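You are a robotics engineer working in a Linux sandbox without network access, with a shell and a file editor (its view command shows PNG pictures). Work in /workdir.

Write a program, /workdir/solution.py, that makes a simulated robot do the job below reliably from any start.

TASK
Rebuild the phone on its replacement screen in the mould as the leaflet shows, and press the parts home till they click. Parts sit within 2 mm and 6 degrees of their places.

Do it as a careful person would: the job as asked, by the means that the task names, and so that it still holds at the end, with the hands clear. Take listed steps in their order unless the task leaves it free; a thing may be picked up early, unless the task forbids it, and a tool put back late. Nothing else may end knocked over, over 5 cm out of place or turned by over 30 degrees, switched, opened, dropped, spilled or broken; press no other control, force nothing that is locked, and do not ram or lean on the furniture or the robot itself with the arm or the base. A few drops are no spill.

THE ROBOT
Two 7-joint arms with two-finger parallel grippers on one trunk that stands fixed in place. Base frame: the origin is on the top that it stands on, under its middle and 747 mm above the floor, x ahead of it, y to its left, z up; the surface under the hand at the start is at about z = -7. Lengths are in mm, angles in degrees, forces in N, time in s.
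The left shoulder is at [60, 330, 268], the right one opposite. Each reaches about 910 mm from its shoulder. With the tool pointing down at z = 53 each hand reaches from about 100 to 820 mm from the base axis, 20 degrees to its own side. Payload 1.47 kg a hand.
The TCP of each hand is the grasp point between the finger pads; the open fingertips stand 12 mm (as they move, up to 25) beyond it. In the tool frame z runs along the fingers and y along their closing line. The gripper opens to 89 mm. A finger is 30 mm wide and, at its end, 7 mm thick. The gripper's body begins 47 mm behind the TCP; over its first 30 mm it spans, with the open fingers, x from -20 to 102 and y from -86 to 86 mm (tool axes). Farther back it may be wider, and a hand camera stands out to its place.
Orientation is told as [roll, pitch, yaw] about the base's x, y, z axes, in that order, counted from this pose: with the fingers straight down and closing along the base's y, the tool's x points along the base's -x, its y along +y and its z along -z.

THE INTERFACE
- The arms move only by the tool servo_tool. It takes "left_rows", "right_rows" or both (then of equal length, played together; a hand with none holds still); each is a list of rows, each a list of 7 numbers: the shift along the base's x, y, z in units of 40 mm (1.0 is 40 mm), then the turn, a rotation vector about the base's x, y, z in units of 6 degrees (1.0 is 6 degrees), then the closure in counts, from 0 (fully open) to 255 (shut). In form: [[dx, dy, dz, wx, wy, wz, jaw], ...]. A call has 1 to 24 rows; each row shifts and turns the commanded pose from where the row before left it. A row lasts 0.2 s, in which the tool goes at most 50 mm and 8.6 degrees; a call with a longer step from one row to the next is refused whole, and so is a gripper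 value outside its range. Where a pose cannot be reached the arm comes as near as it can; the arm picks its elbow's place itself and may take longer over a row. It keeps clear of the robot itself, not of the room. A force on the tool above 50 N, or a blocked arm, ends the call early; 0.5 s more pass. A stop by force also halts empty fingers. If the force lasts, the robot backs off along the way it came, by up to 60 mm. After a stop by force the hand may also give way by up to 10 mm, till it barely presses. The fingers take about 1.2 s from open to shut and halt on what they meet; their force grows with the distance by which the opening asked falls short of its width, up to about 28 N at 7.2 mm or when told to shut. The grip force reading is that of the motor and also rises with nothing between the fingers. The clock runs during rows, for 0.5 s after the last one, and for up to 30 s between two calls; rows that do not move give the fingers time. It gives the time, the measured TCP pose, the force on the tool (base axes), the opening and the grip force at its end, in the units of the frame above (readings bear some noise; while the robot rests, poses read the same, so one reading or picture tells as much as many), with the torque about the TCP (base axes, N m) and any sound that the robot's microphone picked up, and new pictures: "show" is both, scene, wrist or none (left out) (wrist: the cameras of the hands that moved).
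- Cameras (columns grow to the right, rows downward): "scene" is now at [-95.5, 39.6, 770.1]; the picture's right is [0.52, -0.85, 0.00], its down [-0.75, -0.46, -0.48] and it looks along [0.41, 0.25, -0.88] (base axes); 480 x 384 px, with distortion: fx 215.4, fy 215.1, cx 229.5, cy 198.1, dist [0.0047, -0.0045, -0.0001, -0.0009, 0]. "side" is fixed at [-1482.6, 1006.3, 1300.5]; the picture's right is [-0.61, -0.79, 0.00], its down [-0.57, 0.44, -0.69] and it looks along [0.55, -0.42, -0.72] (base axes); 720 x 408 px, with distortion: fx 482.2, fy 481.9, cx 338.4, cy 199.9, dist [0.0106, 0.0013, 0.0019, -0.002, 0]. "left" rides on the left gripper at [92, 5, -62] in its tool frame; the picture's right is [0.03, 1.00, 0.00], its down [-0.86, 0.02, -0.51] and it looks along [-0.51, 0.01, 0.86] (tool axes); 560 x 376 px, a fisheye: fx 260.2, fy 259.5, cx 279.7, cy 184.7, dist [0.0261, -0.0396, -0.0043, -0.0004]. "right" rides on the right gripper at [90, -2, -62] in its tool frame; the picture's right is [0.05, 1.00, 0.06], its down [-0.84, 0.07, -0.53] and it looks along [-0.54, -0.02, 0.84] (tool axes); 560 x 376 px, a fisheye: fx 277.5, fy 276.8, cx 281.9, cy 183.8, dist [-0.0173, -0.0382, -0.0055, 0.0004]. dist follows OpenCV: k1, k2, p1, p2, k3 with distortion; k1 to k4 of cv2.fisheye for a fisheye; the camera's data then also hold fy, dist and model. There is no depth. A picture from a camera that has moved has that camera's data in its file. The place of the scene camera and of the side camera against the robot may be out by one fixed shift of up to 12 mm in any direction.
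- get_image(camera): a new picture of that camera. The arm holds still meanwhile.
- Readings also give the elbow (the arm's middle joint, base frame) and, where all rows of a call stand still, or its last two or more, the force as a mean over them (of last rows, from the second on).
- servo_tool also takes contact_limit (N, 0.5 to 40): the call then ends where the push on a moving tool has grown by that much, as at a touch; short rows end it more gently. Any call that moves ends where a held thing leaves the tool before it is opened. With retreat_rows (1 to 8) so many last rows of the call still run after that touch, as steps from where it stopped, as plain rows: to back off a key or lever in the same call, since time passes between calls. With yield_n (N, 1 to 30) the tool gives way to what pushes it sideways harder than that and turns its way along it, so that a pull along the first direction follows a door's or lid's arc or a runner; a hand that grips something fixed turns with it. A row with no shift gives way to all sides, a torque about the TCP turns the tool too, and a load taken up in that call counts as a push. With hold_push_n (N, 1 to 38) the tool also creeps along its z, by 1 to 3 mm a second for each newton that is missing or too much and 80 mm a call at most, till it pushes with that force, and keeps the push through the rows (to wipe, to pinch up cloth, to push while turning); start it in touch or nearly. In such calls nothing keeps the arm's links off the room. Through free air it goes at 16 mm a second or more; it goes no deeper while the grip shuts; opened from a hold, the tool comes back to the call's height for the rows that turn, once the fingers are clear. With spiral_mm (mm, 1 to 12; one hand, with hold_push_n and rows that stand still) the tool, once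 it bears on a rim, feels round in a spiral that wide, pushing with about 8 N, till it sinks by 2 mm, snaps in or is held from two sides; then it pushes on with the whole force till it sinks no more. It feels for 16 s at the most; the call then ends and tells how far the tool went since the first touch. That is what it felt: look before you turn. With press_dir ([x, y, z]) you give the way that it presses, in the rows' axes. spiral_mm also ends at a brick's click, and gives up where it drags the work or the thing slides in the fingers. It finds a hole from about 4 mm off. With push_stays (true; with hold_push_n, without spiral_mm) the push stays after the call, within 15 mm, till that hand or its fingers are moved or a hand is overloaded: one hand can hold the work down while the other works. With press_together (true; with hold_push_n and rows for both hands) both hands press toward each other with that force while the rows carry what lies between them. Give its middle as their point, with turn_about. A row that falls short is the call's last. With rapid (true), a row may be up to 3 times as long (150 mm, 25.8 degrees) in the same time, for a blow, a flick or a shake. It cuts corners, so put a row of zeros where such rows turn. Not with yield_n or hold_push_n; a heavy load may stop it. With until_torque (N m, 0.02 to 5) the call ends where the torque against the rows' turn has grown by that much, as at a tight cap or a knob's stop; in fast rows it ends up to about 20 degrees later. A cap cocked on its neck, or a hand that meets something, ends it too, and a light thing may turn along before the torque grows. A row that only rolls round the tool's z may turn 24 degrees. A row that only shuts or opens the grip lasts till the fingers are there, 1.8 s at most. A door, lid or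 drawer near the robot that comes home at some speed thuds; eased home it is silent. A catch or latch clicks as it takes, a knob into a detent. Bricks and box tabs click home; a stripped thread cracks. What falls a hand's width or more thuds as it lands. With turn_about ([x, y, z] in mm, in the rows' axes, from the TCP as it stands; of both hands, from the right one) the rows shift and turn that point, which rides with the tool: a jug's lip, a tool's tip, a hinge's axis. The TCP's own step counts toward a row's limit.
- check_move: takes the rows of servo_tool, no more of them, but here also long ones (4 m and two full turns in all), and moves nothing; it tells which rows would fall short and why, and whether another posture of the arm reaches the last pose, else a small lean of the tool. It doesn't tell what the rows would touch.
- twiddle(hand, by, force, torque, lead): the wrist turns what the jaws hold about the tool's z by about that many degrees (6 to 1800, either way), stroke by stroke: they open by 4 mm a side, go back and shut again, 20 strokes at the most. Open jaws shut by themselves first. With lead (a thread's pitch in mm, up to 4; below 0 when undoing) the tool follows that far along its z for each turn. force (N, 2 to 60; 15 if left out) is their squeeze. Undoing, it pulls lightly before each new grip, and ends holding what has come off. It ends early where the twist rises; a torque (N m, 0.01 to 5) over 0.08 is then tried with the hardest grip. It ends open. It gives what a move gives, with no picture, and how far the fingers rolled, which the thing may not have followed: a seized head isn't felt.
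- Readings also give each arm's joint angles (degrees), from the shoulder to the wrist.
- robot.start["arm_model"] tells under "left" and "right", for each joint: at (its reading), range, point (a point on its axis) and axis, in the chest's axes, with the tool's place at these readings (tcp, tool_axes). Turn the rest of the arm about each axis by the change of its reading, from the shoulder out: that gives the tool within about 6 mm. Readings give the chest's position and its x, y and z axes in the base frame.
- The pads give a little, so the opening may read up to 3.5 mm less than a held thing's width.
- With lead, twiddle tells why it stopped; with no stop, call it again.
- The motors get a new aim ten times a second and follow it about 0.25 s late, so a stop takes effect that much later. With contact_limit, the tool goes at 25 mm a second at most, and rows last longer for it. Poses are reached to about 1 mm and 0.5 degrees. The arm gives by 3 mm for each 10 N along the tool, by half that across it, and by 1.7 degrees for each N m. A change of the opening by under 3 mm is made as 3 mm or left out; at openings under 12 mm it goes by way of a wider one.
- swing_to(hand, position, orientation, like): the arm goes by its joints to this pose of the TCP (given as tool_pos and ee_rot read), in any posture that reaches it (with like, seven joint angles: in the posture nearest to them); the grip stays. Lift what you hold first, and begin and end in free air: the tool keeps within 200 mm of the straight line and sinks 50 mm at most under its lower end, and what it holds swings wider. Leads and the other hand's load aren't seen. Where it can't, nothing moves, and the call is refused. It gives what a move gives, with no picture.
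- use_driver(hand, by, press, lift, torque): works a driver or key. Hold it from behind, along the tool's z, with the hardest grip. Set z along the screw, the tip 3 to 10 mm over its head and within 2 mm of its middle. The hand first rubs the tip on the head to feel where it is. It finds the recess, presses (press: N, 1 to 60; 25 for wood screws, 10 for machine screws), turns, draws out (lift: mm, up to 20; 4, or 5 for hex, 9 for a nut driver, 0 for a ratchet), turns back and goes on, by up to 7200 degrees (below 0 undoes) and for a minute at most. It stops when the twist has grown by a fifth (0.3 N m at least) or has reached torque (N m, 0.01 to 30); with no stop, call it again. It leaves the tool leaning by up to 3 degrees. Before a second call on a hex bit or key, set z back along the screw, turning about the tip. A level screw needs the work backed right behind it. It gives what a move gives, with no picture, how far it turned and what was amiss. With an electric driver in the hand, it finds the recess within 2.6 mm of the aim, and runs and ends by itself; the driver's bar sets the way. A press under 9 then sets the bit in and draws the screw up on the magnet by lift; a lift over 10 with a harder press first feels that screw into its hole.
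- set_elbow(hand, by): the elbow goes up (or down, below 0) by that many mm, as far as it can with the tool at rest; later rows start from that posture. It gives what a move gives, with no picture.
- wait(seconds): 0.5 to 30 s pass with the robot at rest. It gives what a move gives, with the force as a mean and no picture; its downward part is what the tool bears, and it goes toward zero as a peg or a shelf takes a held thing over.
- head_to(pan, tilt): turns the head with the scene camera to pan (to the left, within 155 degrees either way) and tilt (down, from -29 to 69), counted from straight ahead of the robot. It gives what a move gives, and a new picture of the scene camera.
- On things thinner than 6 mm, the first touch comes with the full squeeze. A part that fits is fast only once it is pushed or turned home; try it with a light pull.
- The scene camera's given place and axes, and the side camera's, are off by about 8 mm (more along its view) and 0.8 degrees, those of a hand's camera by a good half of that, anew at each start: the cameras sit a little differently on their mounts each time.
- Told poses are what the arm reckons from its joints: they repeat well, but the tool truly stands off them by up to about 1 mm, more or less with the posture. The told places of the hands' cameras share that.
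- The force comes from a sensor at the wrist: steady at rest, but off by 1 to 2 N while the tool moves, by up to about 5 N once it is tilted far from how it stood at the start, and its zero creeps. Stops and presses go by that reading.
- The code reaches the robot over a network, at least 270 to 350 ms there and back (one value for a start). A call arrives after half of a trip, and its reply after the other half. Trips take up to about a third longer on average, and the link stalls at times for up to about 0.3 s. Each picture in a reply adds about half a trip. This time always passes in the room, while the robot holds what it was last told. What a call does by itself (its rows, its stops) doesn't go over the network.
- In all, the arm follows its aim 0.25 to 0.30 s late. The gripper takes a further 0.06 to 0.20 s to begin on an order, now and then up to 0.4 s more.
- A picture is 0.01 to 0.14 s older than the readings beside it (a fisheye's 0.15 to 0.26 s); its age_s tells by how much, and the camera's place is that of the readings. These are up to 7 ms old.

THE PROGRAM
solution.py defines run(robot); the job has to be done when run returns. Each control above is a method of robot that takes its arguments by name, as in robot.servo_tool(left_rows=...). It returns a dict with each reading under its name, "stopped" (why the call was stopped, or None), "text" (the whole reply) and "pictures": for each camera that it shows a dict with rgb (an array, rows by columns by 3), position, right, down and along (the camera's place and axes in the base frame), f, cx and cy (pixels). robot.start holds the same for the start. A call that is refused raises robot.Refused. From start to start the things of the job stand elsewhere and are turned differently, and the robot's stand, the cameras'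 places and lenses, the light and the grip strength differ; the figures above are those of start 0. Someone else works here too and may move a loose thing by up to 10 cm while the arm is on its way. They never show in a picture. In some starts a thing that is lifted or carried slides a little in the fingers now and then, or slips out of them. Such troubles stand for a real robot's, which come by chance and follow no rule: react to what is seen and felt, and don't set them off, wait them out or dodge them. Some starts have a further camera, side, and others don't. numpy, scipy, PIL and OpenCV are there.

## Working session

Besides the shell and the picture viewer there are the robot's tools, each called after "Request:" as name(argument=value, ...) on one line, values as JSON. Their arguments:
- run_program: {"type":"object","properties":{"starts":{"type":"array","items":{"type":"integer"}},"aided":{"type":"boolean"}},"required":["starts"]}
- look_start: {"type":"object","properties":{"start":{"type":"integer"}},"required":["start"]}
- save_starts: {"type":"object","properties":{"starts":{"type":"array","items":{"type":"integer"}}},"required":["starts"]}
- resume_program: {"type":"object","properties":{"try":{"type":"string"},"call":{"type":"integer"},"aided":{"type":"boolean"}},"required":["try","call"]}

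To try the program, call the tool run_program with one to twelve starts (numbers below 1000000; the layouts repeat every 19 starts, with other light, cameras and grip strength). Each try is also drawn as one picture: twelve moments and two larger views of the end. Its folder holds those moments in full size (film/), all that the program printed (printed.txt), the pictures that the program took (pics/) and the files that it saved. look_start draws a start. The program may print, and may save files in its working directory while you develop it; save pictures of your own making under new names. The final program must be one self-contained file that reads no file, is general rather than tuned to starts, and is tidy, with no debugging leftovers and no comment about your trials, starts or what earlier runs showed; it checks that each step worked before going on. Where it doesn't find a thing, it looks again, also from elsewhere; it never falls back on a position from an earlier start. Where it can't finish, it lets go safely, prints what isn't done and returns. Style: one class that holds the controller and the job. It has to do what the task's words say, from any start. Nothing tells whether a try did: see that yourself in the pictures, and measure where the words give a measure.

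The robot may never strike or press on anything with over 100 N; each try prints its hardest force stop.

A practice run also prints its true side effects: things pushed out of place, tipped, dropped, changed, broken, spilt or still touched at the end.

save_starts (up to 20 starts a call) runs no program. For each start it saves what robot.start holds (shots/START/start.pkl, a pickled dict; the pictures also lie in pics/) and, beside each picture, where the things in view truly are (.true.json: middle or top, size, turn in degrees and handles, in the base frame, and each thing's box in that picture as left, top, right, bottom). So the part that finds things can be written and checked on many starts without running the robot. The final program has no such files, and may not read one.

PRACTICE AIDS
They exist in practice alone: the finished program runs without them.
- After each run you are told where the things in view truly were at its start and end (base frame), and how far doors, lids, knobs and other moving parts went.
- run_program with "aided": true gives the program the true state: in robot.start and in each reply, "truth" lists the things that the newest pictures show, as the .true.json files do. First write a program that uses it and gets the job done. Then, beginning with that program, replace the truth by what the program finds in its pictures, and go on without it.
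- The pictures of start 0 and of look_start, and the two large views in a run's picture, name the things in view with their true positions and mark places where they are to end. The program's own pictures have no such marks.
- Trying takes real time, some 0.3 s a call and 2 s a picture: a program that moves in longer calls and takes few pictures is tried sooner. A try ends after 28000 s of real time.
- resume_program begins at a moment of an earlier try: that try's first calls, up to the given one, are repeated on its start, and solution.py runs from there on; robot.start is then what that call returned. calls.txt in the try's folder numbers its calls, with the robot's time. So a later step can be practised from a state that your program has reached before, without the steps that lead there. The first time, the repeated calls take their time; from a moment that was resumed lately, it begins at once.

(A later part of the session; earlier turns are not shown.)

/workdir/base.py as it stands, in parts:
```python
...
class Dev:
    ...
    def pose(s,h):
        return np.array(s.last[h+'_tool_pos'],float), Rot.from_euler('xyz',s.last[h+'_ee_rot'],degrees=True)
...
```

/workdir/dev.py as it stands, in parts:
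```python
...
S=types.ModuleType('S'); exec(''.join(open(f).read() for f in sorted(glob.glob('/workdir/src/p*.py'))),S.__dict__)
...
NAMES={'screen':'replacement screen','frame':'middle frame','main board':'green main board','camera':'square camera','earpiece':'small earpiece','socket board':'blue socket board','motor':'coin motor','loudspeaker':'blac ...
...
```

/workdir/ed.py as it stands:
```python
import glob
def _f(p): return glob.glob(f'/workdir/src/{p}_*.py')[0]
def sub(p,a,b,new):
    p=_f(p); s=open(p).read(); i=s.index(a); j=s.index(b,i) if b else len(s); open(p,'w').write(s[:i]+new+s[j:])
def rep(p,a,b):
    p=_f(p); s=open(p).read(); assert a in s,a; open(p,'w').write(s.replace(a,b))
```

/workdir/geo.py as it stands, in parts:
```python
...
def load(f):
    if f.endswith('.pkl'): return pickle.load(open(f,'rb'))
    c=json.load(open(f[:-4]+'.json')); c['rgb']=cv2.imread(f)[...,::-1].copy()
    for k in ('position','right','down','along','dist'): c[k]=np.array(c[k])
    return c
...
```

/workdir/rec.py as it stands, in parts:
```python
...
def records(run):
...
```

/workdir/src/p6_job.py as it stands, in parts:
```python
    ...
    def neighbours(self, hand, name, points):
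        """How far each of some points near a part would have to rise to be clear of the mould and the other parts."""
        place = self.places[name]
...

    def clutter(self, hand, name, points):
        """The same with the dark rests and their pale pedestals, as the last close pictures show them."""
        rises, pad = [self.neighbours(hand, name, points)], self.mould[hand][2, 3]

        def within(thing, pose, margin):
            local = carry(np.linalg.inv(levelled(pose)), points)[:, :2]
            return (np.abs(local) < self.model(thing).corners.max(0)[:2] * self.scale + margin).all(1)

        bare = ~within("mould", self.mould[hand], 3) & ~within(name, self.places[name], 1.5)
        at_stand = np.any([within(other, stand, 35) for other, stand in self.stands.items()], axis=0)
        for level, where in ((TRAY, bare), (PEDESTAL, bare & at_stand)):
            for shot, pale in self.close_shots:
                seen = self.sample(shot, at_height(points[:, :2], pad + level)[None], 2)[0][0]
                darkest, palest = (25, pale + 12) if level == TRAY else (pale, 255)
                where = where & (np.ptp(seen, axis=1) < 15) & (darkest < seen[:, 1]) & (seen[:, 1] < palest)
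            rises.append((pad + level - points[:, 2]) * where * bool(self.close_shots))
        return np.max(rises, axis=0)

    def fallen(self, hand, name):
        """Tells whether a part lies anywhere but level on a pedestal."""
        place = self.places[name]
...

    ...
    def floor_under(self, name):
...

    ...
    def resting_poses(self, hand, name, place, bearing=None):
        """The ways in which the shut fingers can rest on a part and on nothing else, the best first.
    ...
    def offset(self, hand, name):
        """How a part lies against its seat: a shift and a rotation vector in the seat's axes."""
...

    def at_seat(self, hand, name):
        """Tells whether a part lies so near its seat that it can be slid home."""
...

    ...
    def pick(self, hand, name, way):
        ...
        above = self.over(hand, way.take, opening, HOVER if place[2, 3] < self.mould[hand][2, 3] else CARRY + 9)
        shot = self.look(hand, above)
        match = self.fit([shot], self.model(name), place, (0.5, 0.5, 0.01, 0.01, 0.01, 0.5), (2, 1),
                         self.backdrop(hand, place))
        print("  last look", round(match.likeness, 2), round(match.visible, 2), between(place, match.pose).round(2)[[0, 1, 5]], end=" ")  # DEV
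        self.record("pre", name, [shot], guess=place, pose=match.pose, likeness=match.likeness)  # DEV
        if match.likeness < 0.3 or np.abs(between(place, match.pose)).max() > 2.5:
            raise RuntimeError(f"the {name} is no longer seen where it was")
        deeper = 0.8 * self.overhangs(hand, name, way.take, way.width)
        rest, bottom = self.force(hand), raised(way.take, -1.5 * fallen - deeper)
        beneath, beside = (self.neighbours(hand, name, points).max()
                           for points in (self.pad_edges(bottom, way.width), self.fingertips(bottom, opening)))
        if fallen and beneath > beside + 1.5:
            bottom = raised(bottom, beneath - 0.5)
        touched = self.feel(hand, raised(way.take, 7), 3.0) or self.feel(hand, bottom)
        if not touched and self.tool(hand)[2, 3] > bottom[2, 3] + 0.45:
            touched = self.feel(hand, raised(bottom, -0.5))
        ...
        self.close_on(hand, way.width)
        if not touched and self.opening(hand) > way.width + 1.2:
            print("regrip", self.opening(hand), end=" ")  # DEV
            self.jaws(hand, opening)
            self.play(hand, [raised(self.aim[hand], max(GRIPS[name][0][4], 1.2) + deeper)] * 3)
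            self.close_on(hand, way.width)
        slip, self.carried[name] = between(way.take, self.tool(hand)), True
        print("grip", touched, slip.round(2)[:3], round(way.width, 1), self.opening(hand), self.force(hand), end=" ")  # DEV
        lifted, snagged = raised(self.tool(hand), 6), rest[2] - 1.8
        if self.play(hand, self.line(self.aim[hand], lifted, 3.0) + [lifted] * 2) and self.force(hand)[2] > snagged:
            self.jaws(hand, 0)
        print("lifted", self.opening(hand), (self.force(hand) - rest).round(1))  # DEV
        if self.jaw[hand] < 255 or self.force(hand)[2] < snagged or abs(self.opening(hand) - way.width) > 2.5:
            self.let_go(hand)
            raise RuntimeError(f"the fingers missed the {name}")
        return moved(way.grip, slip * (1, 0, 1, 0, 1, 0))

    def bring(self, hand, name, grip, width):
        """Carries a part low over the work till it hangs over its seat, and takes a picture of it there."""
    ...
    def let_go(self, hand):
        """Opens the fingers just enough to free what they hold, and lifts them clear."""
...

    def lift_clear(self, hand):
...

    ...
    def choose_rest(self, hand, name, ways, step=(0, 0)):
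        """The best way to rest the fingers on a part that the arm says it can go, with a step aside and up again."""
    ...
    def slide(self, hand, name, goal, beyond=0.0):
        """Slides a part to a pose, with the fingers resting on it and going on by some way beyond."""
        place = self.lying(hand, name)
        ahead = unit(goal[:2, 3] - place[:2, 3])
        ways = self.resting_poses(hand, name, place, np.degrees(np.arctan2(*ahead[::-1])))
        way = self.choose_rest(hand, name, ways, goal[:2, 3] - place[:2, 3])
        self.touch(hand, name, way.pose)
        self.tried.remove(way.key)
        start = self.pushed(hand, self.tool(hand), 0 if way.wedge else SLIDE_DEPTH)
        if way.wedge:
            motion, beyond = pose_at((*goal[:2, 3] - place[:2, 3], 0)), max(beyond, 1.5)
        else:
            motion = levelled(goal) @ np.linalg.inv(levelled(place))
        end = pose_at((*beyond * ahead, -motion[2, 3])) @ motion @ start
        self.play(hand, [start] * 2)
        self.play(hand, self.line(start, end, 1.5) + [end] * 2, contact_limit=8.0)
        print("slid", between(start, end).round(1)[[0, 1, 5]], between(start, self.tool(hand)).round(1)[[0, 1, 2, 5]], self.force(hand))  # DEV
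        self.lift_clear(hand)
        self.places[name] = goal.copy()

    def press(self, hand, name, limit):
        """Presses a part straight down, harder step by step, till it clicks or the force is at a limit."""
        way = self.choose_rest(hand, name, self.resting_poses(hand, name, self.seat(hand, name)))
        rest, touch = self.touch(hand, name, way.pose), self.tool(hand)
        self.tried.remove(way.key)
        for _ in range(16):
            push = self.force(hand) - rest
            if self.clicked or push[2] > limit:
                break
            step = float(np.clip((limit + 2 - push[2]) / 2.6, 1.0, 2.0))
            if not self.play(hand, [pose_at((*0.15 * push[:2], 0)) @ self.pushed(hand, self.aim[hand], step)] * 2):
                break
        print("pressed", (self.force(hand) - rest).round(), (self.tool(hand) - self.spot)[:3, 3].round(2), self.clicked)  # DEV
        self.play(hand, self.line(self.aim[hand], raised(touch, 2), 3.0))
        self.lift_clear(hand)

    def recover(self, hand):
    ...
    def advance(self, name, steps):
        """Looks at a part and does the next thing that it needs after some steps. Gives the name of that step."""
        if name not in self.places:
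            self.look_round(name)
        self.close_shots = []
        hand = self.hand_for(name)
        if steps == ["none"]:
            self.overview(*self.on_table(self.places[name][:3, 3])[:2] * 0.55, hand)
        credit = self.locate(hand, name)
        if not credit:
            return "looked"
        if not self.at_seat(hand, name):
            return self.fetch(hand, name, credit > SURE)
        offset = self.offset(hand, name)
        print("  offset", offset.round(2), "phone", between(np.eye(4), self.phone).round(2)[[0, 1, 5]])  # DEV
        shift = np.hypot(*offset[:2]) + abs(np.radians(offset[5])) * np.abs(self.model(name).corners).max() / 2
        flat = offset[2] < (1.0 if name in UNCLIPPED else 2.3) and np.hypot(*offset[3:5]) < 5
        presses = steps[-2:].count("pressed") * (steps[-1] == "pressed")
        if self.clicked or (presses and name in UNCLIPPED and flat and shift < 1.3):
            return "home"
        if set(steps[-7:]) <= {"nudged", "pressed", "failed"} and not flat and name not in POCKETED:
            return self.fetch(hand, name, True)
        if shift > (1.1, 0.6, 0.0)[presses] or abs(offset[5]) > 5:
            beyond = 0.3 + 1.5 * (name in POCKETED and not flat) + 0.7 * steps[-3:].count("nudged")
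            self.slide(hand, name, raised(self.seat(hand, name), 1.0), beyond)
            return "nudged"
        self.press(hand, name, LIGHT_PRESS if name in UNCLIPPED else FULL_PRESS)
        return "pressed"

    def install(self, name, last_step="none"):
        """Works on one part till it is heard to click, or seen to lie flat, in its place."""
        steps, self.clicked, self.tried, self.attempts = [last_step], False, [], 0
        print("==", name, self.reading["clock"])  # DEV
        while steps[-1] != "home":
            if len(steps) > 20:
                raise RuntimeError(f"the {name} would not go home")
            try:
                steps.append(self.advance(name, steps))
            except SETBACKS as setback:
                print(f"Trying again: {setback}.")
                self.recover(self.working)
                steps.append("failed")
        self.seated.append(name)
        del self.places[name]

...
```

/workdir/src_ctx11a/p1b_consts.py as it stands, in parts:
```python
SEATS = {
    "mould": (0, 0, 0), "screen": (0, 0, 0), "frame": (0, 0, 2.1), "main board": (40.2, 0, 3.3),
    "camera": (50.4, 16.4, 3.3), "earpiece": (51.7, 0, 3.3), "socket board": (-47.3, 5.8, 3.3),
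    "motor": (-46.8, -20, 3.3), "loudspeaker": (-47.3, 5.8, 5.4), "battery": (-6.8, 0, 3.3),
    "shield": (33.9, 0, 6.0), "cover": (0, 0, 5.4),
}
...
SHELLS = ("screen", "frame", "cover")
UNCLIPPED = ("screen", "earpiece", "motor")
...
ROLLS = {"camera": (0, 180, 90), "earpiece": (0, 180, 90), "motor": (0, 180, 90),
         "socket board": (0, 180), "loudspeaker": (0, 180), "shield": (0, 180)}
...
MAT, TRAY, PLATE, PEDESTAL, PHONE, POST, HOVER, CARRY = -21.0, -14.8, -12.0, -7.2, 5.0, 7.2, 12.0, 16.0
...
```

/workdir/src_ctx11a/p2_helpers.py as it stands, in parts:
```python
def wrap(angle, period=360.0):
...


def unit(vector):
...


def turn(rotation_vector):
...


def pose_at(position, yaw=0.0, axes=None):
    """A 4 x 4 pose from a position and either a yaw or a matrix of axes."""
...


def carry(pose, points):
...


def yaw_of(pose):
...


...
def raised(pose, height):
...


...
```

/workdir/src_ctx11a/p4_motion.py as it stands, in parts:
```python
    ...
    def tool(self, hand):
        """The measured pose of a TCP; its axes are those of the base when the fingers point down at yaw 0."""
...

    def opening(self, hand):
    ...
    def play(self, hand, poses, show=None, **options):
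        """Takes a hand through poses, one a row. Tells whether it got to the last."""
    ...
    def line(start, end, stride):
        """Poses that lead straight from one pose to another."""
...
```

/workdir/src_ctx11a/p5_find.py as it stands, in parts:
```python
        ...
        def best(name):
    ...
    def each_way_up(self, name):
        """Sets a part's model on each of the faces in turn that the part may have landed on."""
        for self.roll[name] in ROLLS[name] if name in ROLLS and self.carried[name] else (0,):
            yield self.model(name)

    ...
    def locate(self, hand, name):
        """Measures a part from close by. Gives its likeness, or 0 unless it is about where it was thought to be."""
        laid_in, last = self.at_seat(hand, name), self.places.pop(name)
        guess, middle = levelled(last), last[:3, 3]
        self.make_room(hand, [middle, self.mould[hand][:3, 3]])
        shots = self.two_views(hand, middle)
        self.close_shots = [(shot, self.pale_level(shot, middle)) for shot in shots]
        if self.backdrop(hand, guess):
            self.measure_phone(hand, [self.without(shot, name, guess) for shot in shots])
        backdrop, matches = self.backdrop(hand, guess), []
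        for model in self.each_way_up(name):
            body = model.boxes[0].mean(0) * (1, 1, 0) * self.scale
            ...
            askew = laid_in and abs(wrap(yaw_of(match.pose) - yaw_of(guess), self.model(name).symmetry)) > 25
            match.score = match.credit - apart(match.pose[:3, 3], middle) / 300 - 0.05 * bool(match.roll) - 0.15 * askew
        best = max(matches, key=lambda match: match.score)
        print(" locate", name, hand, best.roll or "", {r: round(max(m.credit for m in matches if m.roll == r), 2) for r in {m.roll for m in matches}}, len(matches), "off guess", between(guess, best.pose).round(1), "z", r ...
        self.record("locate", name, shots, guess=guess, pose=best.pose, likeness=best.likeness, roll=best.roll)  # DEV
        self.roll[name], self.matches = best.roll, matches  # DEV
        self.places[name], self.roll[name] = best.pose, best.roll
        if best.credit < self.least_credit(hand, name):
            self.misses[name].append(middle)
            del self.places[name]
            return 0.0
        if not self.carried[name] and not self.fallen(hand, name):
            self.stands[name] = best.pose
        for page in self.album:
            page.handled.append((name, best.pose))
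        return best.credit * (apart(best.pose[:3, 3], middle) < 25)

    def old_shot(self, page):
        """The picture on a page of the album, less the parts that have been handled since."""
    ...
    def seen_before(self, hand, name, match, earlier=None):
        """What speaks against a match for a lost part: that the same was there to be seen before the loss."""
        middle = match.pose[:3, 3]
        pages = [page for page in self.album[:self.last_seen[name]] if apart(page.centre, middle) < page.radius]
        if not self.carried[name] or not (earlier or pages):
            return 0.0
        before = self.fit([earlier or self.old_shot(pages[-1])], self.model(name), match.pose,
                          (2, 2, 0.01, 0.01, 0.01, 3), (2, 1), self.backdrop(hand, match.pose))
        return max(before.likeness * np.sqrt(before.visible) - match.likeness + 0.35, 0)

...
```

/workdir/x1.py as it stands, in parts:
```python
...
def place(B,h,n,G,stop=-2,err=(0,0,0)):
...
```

```bash
cd /workdir && cat > u72.py <<'E'
from rec import *
name=sys.argv[1]
for run in sys.argv[2:]:
  R=pickle.load(open(glob.glob('runs/'+run+'*')[0]+'/records.pkl','rb'))
  for i,r in enumerate(R):
    if r['tag']!='locate' or r['name']!=name: continue
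    T={t['name']:t for t in r['truth'] or []}
    if NAMES[name] not in T or 'middle frame' not in T: continue
    f,c=T['middle frame'],T[NAMES[name]]
    F=S.pose_at(f['centre'],f['yaw']); loc=S.carry(np.linalg.inv(F),c['centre'])-np.r_[np.multiply(S.SEATS[name][:2],r['scale']),0]
    if np.hypot(*loc[:2])>8: continue
    seat=r['mould']@r['phone']@S.pose_at(np.multiply(S.SEATS[name],r['scale']))
    m=np.linalg.inv(seat)@r['pose']
    if np.hypot(*m[:2,3])>8: continue
    print(run,i,r['hand'][0],'true',loc.round(1),round(S.wrap(c['yaw']-f['yaw'],90),1),c['tilt'],'meas',m[:3,3].round(1),round(S.wrap(S.yaw_of(m),90),1), c['centre'])
E
python3 u72.py camera 053_start1034 052_start1034 053_start1018 053_start1031; python3 - <<'E'
import pickle
R=pickle.load(open('/workdir/runs/053_start1034/records.pkl','rb'))
print([t for t in R[22]['truth'] if 'camera' in t['name']])
E
```

```text
053_start1034 26 r true [-0.2  0.9  4. ] 3.0 0 meas [-0.4  0.5  2. ] 1.8 [212.0, 234.0, 28.0]
053_start1034 27 r true [-0.2  0.9  4. ] 5.0 0 meas [-0.5  0.7  2. ] 1.6 [212.0, 234.0, 28.0]
053_start1034 28 r true [-0.2 -0.1  4. ] 9.0 0 meas [ 0.  -0.1  2.4] -7.0 [211.0, 234.0, 28.0]
053_start1034 29 r true [-0.2  0.9  4. ] 11.0 0 meas [-0.3  0.6  1.9] -6.3 [212.0, 234.0, 28.0]
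053_start1034 30 r true [-0.2 -0.1  4. ] 2.0 0 meas [-0.1 -0.   2.3] -1.0 [211.0, 234.0, 28.0]
053_start1034 31 r true [-0.2 -0.1  4. ] 2.0 0 meas [-0.3  0.5  2. ] -2.1 [211.0, 234.0, 28.0]
053_start1034 32 r true [-0.2 -0.1  4. ] 8.0 0 meas [-0.1  0.2  2. ] -7.0 [211.0, 234.0, 28.0]
053_start1034 33 r true [-0.2 -0.1  4. ] 2.0 0 meas [-0.1  0.4  1.2] 0.9 [211.0, 234.0, 28.0]
052_start1034 24 r true [-0.2  0.9  4. ] 0.0 0 meas [-0.4  0.2  2.3] -5.2 [212.0, 234.0, 28.0]
052_start1034 25 r true [-0.2 -0.1  4. ] -6.0 0 meas [-0.  -0.1  2.3] -7.4 [211.0, 234.0, 28.0]
052_start1034 26 r true [1.7 2.9 4. ] -33.0 17 meas [0.8 2.1 1.4] -14.7 [214.0, 232.0, 28.0]
052_start1034 27 r true [-0.2 -0.1  4. ] -4.0 0 meas [-0.5 -0.1  2.2] -3.9 [211.0, 234.0, 28.0]
052_start1034 28 r true [-0.2  0.9  4. ] -3.0 0 meas [-0.6  0.6  2.2] -6.6 [212.0, 234.0, 28.0]
052_start1034 29 r true [-0.2 -0.1  4. ] -2.0 0 meas [-0.1 -0.   2.2] -4.0 [211.0, 234.0, 28.0]
052_start1034 30 r true [-0.2  0.9  4. ] 3.0 0 meas [-0.6  0.6  2.2] -5.1 [212.0, 234.0, 28.0]
052_start1034 31 r true [-0.2 -0.1  4. ] -4.0 0 meas [-0.1 -0.1  2.1] -5.0 [211.0, 234.0, 28.0]
052_start1034 32 r true [ 0.8 -0.1  4. ] -7.0 0 meas [0.  0.5 2. ] -5.8 [211.0, 233.0, 28.0]
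052_start1034 33 r true [-0.2 -0.1  4. ] -7.0 0 meas [-0.2 -0.2  2. ] -4.3 [211.0, 234.0, 28.0]
052_start1034 34 r true [-0.2 -0.1  2. ] -5.0 0 meas [-0.3  0.2  1.1] -6.6 [211.0, 234.0, 26.0]
053_start1018 28 r true [-0.5 -0.4  3. ] -6.0 0 meas [-0.2  0.   1.5] -8.3 [248.0, 261.0, 22.0]
053_start1018 29 r true [-0.5 -0.4  3. ] 3.0 0 meas [-0.1  0.3  2. ] 1.1 [248.0, 261.0, 22.0]
053_start1018 30 r true [-0.5 -0.4  2. ] 2.0 0 meas [-0.3  0.4  1.3] -3.7 [248.0, 261.0, 21.0]
053_start1031 25 r true [0.1 2.4 4. ] 0.0 3 meas [-0.1  2.   2. ] -0.5 [341.0, 215.0, 22.0]
053_start1031 26 r true [-0.   0.3  4. ] -6.0 0 meas [ 0.1 -0.4  1.9] -6.2 [338.0, 215.0, 22.0]
053_start1031 27 r true [-0.1  1.3  4. ] -2.0 0 meas [-0.   0.3  1.7] -3.9 [339.0, 215.0, 22.0]
053_start1031 28 r true [-0.   0.3  2. ] -2.0 0 meas [-0.1  0.   0.9] -4.6 [338.0, 215.0, 20.0]
[{'name': 'square camera', 'centre': [239.0, -63.0, 17.0], 'size': [10.0, 10.0, 5.0], 'yaw': -77.0, 'tilt': 0, 'foot_top_z': [14.0, 19.0]}]
```

```bash
cd /workdir
cat > u73.py <<'E'
from rec import *
for d in sorted(glob.glob('runs/05[0-3]*')+glob.glob('runs/046*')):
    try: R=pickle.load(open(d+'/records.pkl','rb'))
    except Exception: continue
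    first={}
    for r in R:
        if r['tag']=='locate' and r['name'] not in first and r['likeness']>.75: first[r['name']]=r['pose'][2,3]-r['mould'][2,3]
    T={}
    for r in R:
        for t in r['truth'] or []: T.setdefault(t['name'],t)
    if not first or 'component rest' not in T: continue
    pad=[r for r in R if r['tag']=='cal'][0]['mould'][2,3]
    print(d[5:],'sc %.3f'%R[0]['scale'],'rest',(np.array(T['component rest']['foot_top_z'])-pad).round(1),'board',round(T['green main board']['foot_top_z'][0]-pad,1),'|',np.round([first.get(n,np.nan) for n in S.ORDER],1))
E
python3 u73.py; grep -n "TRAY\|PEDESTAL\|MAT\b" src/*.py | grep -v DEV | cut -c1-170
```

```text
046_start113 sc 1.011 rest [-21.6  -5.6] board -5.6 | [-5.9 -6.7 -7.3 -7.2  nan  nan  nan  nan  nan  nan  nan]
046_start114 sc 0.990 rest [-20.7  -4.7] board -4.7 | [-5.8 -5.9 -5.5 -5.8 -5.4 -5.6 -5.8 -6.2 -6.  -5.2 -9.4]
046_start117 sc 1.026 rest [-22.1  -7.1] board -7.1 | [ -7.7  -8.7  -7.9  -7.4  -7.5  -7.7  -7.   -7.8  -7.4  -7.1 -11.2]
046_start118 sc 1.017 rest [-22.  -7.] board -7.0 | [ -8.   -8.1  -7.3  -7.3  -7.2  -7.4  -7.9  -7.3  -7.3  -7.2 -11.5]
046_start120 sc 1.027 rest [-21.9  -6.9] board -6.9 | [ -7.4  -8.1  -7.5  -6.9  -7.   -6.9  -7.1  -7.   -7.1  -6.6 -11.8]
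046_start121 sc 0.986 rest [-21.2  -6.2] board -6.2 | [-5.2 -5.4 -6.1 -6.3 -6.3 -6.3 -6.8 -6.6 -6.2 -6.  -8.5]
046_start129 sc 0.990 rest [-20.8  -6.8] board -6.8 | [-5.  -5.3 -7.  -6.8 -6.5 -6.5 -7.  -6.8 -7.  -6.8  6.2]
046_start130 sc 0.997 rest [-21.4  -6.4] board -6.4 | [-5.6 -6.1 -6.7 -6.9 -7.  -6.6 -6.9 -7.4 -6.8 -6.6 -9.4]
050_start1002 sc 0.984 rest [-21.  -7.] board -7.0 | [-5.4 -5.8 -7.4 -7.4 -6.8 -6.7 -7.  -7.4 -7.  -7.1 -9. ]
050_start1005 sc 1.019 rest [-22.  -7.] board -7.0 | [ -7.3  -7.8  -6.9  -6.5  -6.6  -6.3  -6.7  -6.9  -7.   -6.5 -10.9]
051_start1003 sc 0.990 rest [-20.6  -6.6] board -6.6 | [-5.  -5.8  nan  nan  nan  nan  nan  nan -6.3  nan  nan]
052_start1020 sc 1.017 rest [-21.7  -5.7] board -5.7 | [ -7.4  -8.4  -6.2  -5.5  -5.4  -5.5  -5.9  -5.5  -5.9 -21.3   nan]
052_start1024 sc 1.019 rest [-21.4  -6.4] board -6.4 | [-7.3 -7.8 -6.4 -5.8 -6.5 -6.5 -6.4 -6.3 -6.5 -5.9  6.8]
052_start1025 sc 1.008 rest [-21.5  -5.5] board -5.5 | [ -6.1  -6.6  -6.5  -6.4  -6.4  -6.2  -5.8  -6.1  -6.   -5.6 -10.4]
052_start1032 sc 1.025 rest [-22.  -7.] board -7.0 | [ -7.8  -7.9  -7.4  -6.2  -7.   -6.8  -6.9  -7.2  -7.3  -6.6 -11.8]
052_start1034 sc 0.965 rest [-20.6  -6.6] board -6.6 | [-4.5 -5.6 -6.3 -5.8 -5.5 -6.  -6.1 -6.1 -6.4 -6.6  nan]
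052_start1035 sc 0.979 rest [-20.8  -6.8] board -6.8 | [ -6.6  -7.2  -7.4  -7.   -7.   -6.5  -7.2  -7.3  -7.2  -7.1 -10.3]
052_start1036 sc 0.982 rest [-22.  -6.] board -6.0 | [-5.7 -6.5 -4.6 -4.7 -4.5 -4.6 -4.8  nan  nan  nan  nan]
052_start1037 sc 1.007 rest [-21.6  -7.6] board -7.6 | [ -7.   -7.7  -7.6  -8.1  -7.2  -7.7  -7.7  -7.9  -7.8  -7.6 -11. ]
053_start1018 sc 1.008 rest [-21.5  -7.5] board -7.5 | [ -7.1  -8.1  -8.1  -7.7  -7.2  -7.9  -8.   -7.9  -8.1  -7.8 -11. ]
053_start1020 sc 1.016 rest [-21.7  -5.7] board -5.7 | [ -7.3   3.1  -5.9  -5.2  -5.2  -5.2  -4.7  -5.3  -6.1  -5.5 -11.1]
053_start1029 sc 1.027 rest [-22.2  -7.2] board -7.2 | [-7.9 -8.4 -8.3 -7.2 -7.7 -7.8 -7.5 -7.8 -7.6 -7.6 -9.9]
053_start1030 sc 1.018 rest [-22.3  -7.3] board -7.3 | [-7.3 -8.  -8.4 -7.4 -7.3 -8.  -8.2  nan  nan  nan  nan]
053_start1031 sc 0.991 rest [-21.2  -7.2] board -7.2 | [-7.  -7.1 -7.5 -7.4 -7.1 -7.2  nan  nan  nan  nan  nan]
053_start1033 sc 0.981 rest [-21.1  -6.1] board -6.1 | [-5.  -6.  -6.4 -6.4 -6.3 -6.5 -6.4 -5.9 -6.1 -6.1 -8.7]
053_start1034 sc 0.966 rest [-20.6  -6.6] board -6.6 | [-4.8 -5.8 -6.4 -5.6  nan  nan  nan  nan  nan  nan  nan]
053_start1036 sc 0.984 rest [-21.9  -5.9] board -5.9 | [-5.9 -6.2 -5.6 -4.8 -5.1 -4.9 -5.3 -5.6 -5.9 -4.7 -9.7]
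src/p1b_consts.py:44:MAT, TRAY, PLATE, PEDESTAL, PHONE, POST, HOVER, CARRY = -21.0, -14.8, -12.0, -7.2, 5.0, 7.2, 12.0, 16.0
src/p5_find.py:113:        centre = carry(self.mould[self.working], (x, y, PEDESTAL))
src/p5_find.py:217:                         for z in np.arange(MAT, HOVER, 3.0) for heading in self.headings(name, peak.pose)]
src/p5_find.py:316:            peaks = self.search(shot, name, np.r_[page.centre[:2], mould[2] + TRAY], page.radius, 4, earlier)
src/p6_job.py:41:        for level, where in ((TRAY, bare), (PEDESTAL, bare & at_stand)):
src/p6_job.py:44:                darkest, palest = (25, pale + 12) if level == TRAY else (pale, 255)
src/p6_job.py:53:        return bool(self.roll[name]) or tilt_of(place) > 6 or not -4 < height - PEDESTAL < 4.5
src/p6_job.py:193:            gain = 12 if abs(self.floor_under(name) - self.mould[hand][2, 3] - TRAY) < 2.5 else 4
src/p6_job.py:344:        self.places[name] = raised(self.seat(hand, name), TRAY - POST if self.roll[name] else 1.0)
src/p6_job.py:425:                ground = self.over(hand, self.aim[hand], self.opening(hand), MAT)
```

```bash
cd /workdir && python3 - <<'E'
from ed import *
rep('p1b',"-21.0, -14.8, -12.0, -7.2, 5.0","-21.0, -15.5, -12.0, -7.0, 5.0")
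rep('p6',"not -4 < height - PEDESTAL < 4.5","abs(height - PEDESTAL) > 4.2")
rep('p6',"rises, pad = [self.neighbours(hand, name, points)], self.mould[hand][2, 3]","rises, pad = [self.neighbours(hand, name, points)], self.mould[hand][2, 3] + self.rest_rise")
rep('p6',"""            gain = 12 if abs(self.floor_under(name) - self.mould[hand][2, 3] - TRAY) < 2.5 else 4
""","""            gain = 12 if abs(self.floor_under(name) - self.mould[hand][2, 3] - self.rest_rise - TRAY) < 2.5 else 4
""")
rep('p6',"deeper = 0.8 * self.overhangs","deeper = 0.3 * self.overhangs")
rep('p6',"""        lifted, snagged = raised(self.tool(hand), 6), rest[2] - 1.8
""","""        lifted, snagged = raised(self.tool(hand), 6), rest[2] - 1.8
""")
rep('p6',"""abs(self.opening(hand) - way.width) > 2.5:
            self.let_go(hand)
""","""abs(self.opening(hand) - way.width) > 2.5:
            if self.opening(hand) > 3:
                down = raised(lifted, -6)
                self.play(hand, self.line(self.aim[hand], down, 1.5) + [down] * 2, contact_limit=7.0)
            self.let_go(hand)
""")
rep('p6',"if len(steps) > 20:","if len(steps) > 30:")
rep('p5',"""        for self.roll[name] in ROLLS[name] if name in ROLLS and self.carried[name] else (0,):""",
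"""        for self.roll[name] in ROLLS.get(name, (0,)) if self.carried[name] or self.misses[name] else (0,):""")
rep('p5',"""        laid_in, last = self.at_seat(hand, name), self.places.pop(name)
""","""        laid_in, last, roll = self.at_seat(hand, name), self.places.pop(name), self.roll[name]
""")
rep('p5',"""            self.misses[name].append(middle)
            del self.places[name]
            return 0.0
        if not self.carried[name] and not self.fallen(hand, name):
            self.stands[name] = best.pose
""","""            self.misses[name].append(middle)
            self.places[name], self.roll[name] = last, roll
            if len(self.misses[name]) > 1:
                del self.places[name]
            return 0.0
        self.carried[name] |= self.fallen(hand, name)
        if not self.carried[name]:
            self.stands[name] = best.pose
            self.rest_rise = (best.pose[2, 3] - self.mould[hand][2, 3] - PEDESTAL) * (name not in SHELLS)
""")
rep('p5',"if not self.carried[name] or not (earlier or pages):","if not (self.carried[name] or match.roll) or not (earlier or pages):")
E
sed -n 113,150p src/p2_helpers.py; cat lab.py; cat mk.sh; cat e_nudge.py | head -50; grep -n "" runs/053_start1034/calls.txt | sed -n '1,3p' | cut -c1-200
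```

```text
class PhoneBuilder:
    """The controller of the robot and the job that it does."""

    def __init__(self, robot):
        self.robot = robot
        self.reading = robot.start
        self.aim = {hand: self.tool(hand) for hand in HANDS}
        self.jaw = {hand: 0 for hand in HANDS}
        self.scales = {hand: 1.0 for hand in HANDS}
        self.mount = {camera: np.eye(4) for camera in HANDS + ("scene",)}
        self.gain = {camera: np.ones(3, np.float32) for camera in self.mount}
        self.models = {}
        self.mould = {}
        self.phone = np.eye(4)
        self.places = {}
        self.stands = {}
        self.row_heading = 0.0
        self.album = []
        self.close_shots = []
        self.last_seen = {name: 0 for name in ORDER}
        self.trails = {name: [] for name in ORDER}
        self.misses = {name: [] for name in ORDER}
        self.roll = {name: 0 for name in SHAPES}
        self.carried = {name: False for name in ORDER}
        self.seated = []
        self.attempts = 0
        self.tried = []
        self.clicked = False
        self.working = HANDS[0]
        self.records = []  # DEV
        self.drift = []  # DEV

    @property
    def scale(self):
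        """The size of the phone against its drawing, as the working hand measures it."""
        return self.scales[self.working]
# lab.py RUN exp.py : builds solution.py that restores the calibration of RUN and runs experiment(B)
import sys,pickle,glob,base64,re,numpy as np
from dev import NAMES,S
d=glob.glob(f'/workdir/runs/{sys.argv[1]}*')[0]; R=pickle.load(open(d+'/records.pkl','rb'))
st={k:{r['hand']:np.array(r[k]).tolist() for r in R[:2]} for k in ('mount','mould','gain','scale')}
T={t['name']:t for r in R[:6] for t in r['truth']}; pad=R[0]['mould'][2,3]
st['places']={k:S.pose_at([*T[n]['centre'][:2],pad-7.2],T[n]['yaw']).tolist() for k,n in NAMES.items() if n in T}
src=''.join(open(f).read() for f in sorted(glob.glob('/workdir/src/p*.py')))
src=src.replace('    PhoneBuilder(robot).build()',f'''    B = PhoneBuilder(robot); st = {st!r}
    B.mount.update({{h: np.array(v) for h, v in st["mount"].items()}}); B.mould = {{h: np.array(v) for h, v in st["mould"].items()}}
    B.gain.update({{h: np.float32(v) for h, v in st["gain"].items()}}); B.scales = st["scale"]
    B.places = {{h: np.array(v) for h, v in st["places"].items()}}; B.stands = dict(B.places)
    B.shoulder = lambda h: np.array({ {h:S.PhoneBuilder.shoulder(__import__('dev').fake(9),h).tolist() for h in S.HANDS}!r}[h])
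    for h in HANDS: B.jaw[h] = int(round(255 * (1 - min(B.opening(h), FULL_OPENING) / FULL_OPENING)))
    experiment(B)
''')
src+=f'\nNAMES={NAMES!r}\n'+'''
def true(B, h, name, fresh=True):
    r = B.robot.get_image(camera=h) if fresh else B.reading
    t = [t for t in r.get("truth") or [] if t["name"] == NAMES[name]]
    return t[0] if t else None
def tell(B, h, name):
    t = true(B, h, name)
    return t and (B.on_table(t["centre"])[:2].round().tolist(), (np.array(t["foot_top_z"]) - B.mould[h][2, 3]).round().tolist(), t["yaw"], t["tilt"])
'''+open(sys.argv[2]).read()
open('/workdir/solution.py','w').write(src); compile(src,'s','exec')
clock=R[5]['clock']
for l in open(d+'/calls.txt'):
    if str(clock) in l: print(l[:100])
#!/bin/bash
cd /workdir; cat src/p*.py > solution.py
for f in "$@"; do python3 -c "
import sys; from dev import NAMES
print(open('$f').read().replace('__NAMES__', repr(NAMES)))" >> solution.py; done
python3 -m py_compile solution.py && echo built
class Lab(PhoneBuilder):
    forced = None
    def hard(self): return self.polar("left", self.mould["left"][:3, 3])[0] < 190
    def lay_in(self, hand, name, shot, width):
        if name in POCKETED and not self.hard():
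            rng = np.random.default_rng(int(self.reading["clock"] * 10))
            a = rng.uniform(0, 360) if name != "earpiece" else rng.choice([90, 270, 90, 270, 0, 180]) + rng.uniform(-15, 15)
            self.forced = self.mould[hand][:3, :3] @ turn([0, 0, a]) @ (2.0, 0, 0)
            print("FORCED", round(a))
        super().lay_in(hand, name, shot, width); self.forced = None
    def release_pose(self, *a):
        put, fall = super().release_pose(*a)
        return (put if self.forced is None else pose_at(self.forced) @ put), fall
    def install(self, name, *a):
        if name == "loudspeaker" and not self.hard(): raise LookupError("lab end")
        super().install(name, *a)
PhoneBuilder = Lab
1:1 2.0 s servo_tool
2:2 5.0 s servo_tool
3:3 6.9 s servo_tool
```

```bash
cd /workdir && python3 - <<'E'
from ed import *
rep('p2',"        self.row_heading = 0.0\n","        self.row_heading = 0.0\n        self.rest_rise = 0.0\n")
rep('p6',"""        self.play(hand, self.line(self.aim[hand], raised(touch, 2), 3.0))
        self.lift_clear(hand)
""","""        if not self.clicked and name not in UNCLIPPED:
            self.wiggle(hand, touch)
        self.play(hand, self.line(self.aim[hand], raised(touch, 2), 3.0))
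        self.lift_clear(hand)

    def wiggle(self, hand, touch):
        \"\"\"Eases a press off in small circles, so that a part that has caught on an edge slips in.\"\"\"
        poses = self.line(self.aim[hand], touch, 0.5)[4:]
        self.play(hand, [pose_at(turn([0, 0, 45 * k]) @ (0.5 + 0.13 * (touch - pose)[2, 3], 0, 0)) @ pose
                         for k, pose in enumerate(poses)])
        print("  wiggled", self.clicked)  # DEV
""")
rep('p6',"""        ahead = unit(goal[:2, 3] - place[:2, 3])
        ways = self.resting_poses(hand, name, place, np.degrees(np.arctan2(*ahead[::-1])))
        way = self.choose_rest(hand, name, ways, goal[:2, 3] - place[:2, 3])
""","""        step = goal[:2, 3] - place[:2, 3]
        bearing, beyond = (np.degrees(np.arctan2(*step[::-1])), beyond) if np.linalg.norm(step) > 0.4 else (None, 0)
        way = self.choose_rest(hand, name, self.resting_poses(hand, name, place, bearing), step)
""")
rep('p6',"pose_at((*goal[:2, 3] - place[:2, 3], 0)), max(beyond, 1.5)","pose_at((*step, 0)), max(beyond, 1.5)")
rep('p6',"*beyond * ahead,","*beyond * unit(step),")
rep('p6',"if shift > (1.1, 0.6, 0.0)[presses] or abs(offset[5]) > 5:","if shift > (1.1, 0.6, 0.0)[presses] or abs(offset[5]) > 5 + 3 * (steps[-3:] == [\"nudged\"] * 3):")
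E
cat > e_stop.py <<'E'
class Lab(PhoneBuilder):
    def install(self, name, *a):
        if name == "loudspeaker": raise LookupError("lab end")
        super().install(name, *a)
PhoneBuilder = Lab
E
./mk.sh e_stop.py; python3 -c "print([(s,s%19) for s in (2003,2022,2041,2060,2079,2098,2006,2025,2044,1034)])"
```

```text
built
[(2003, 8), (2022, 8), (2041, 8), (2060, 8), (2079, 8), (2098, 8), (2006, 11), (2025, 11), (2044, 11), (1034, 8)]
```

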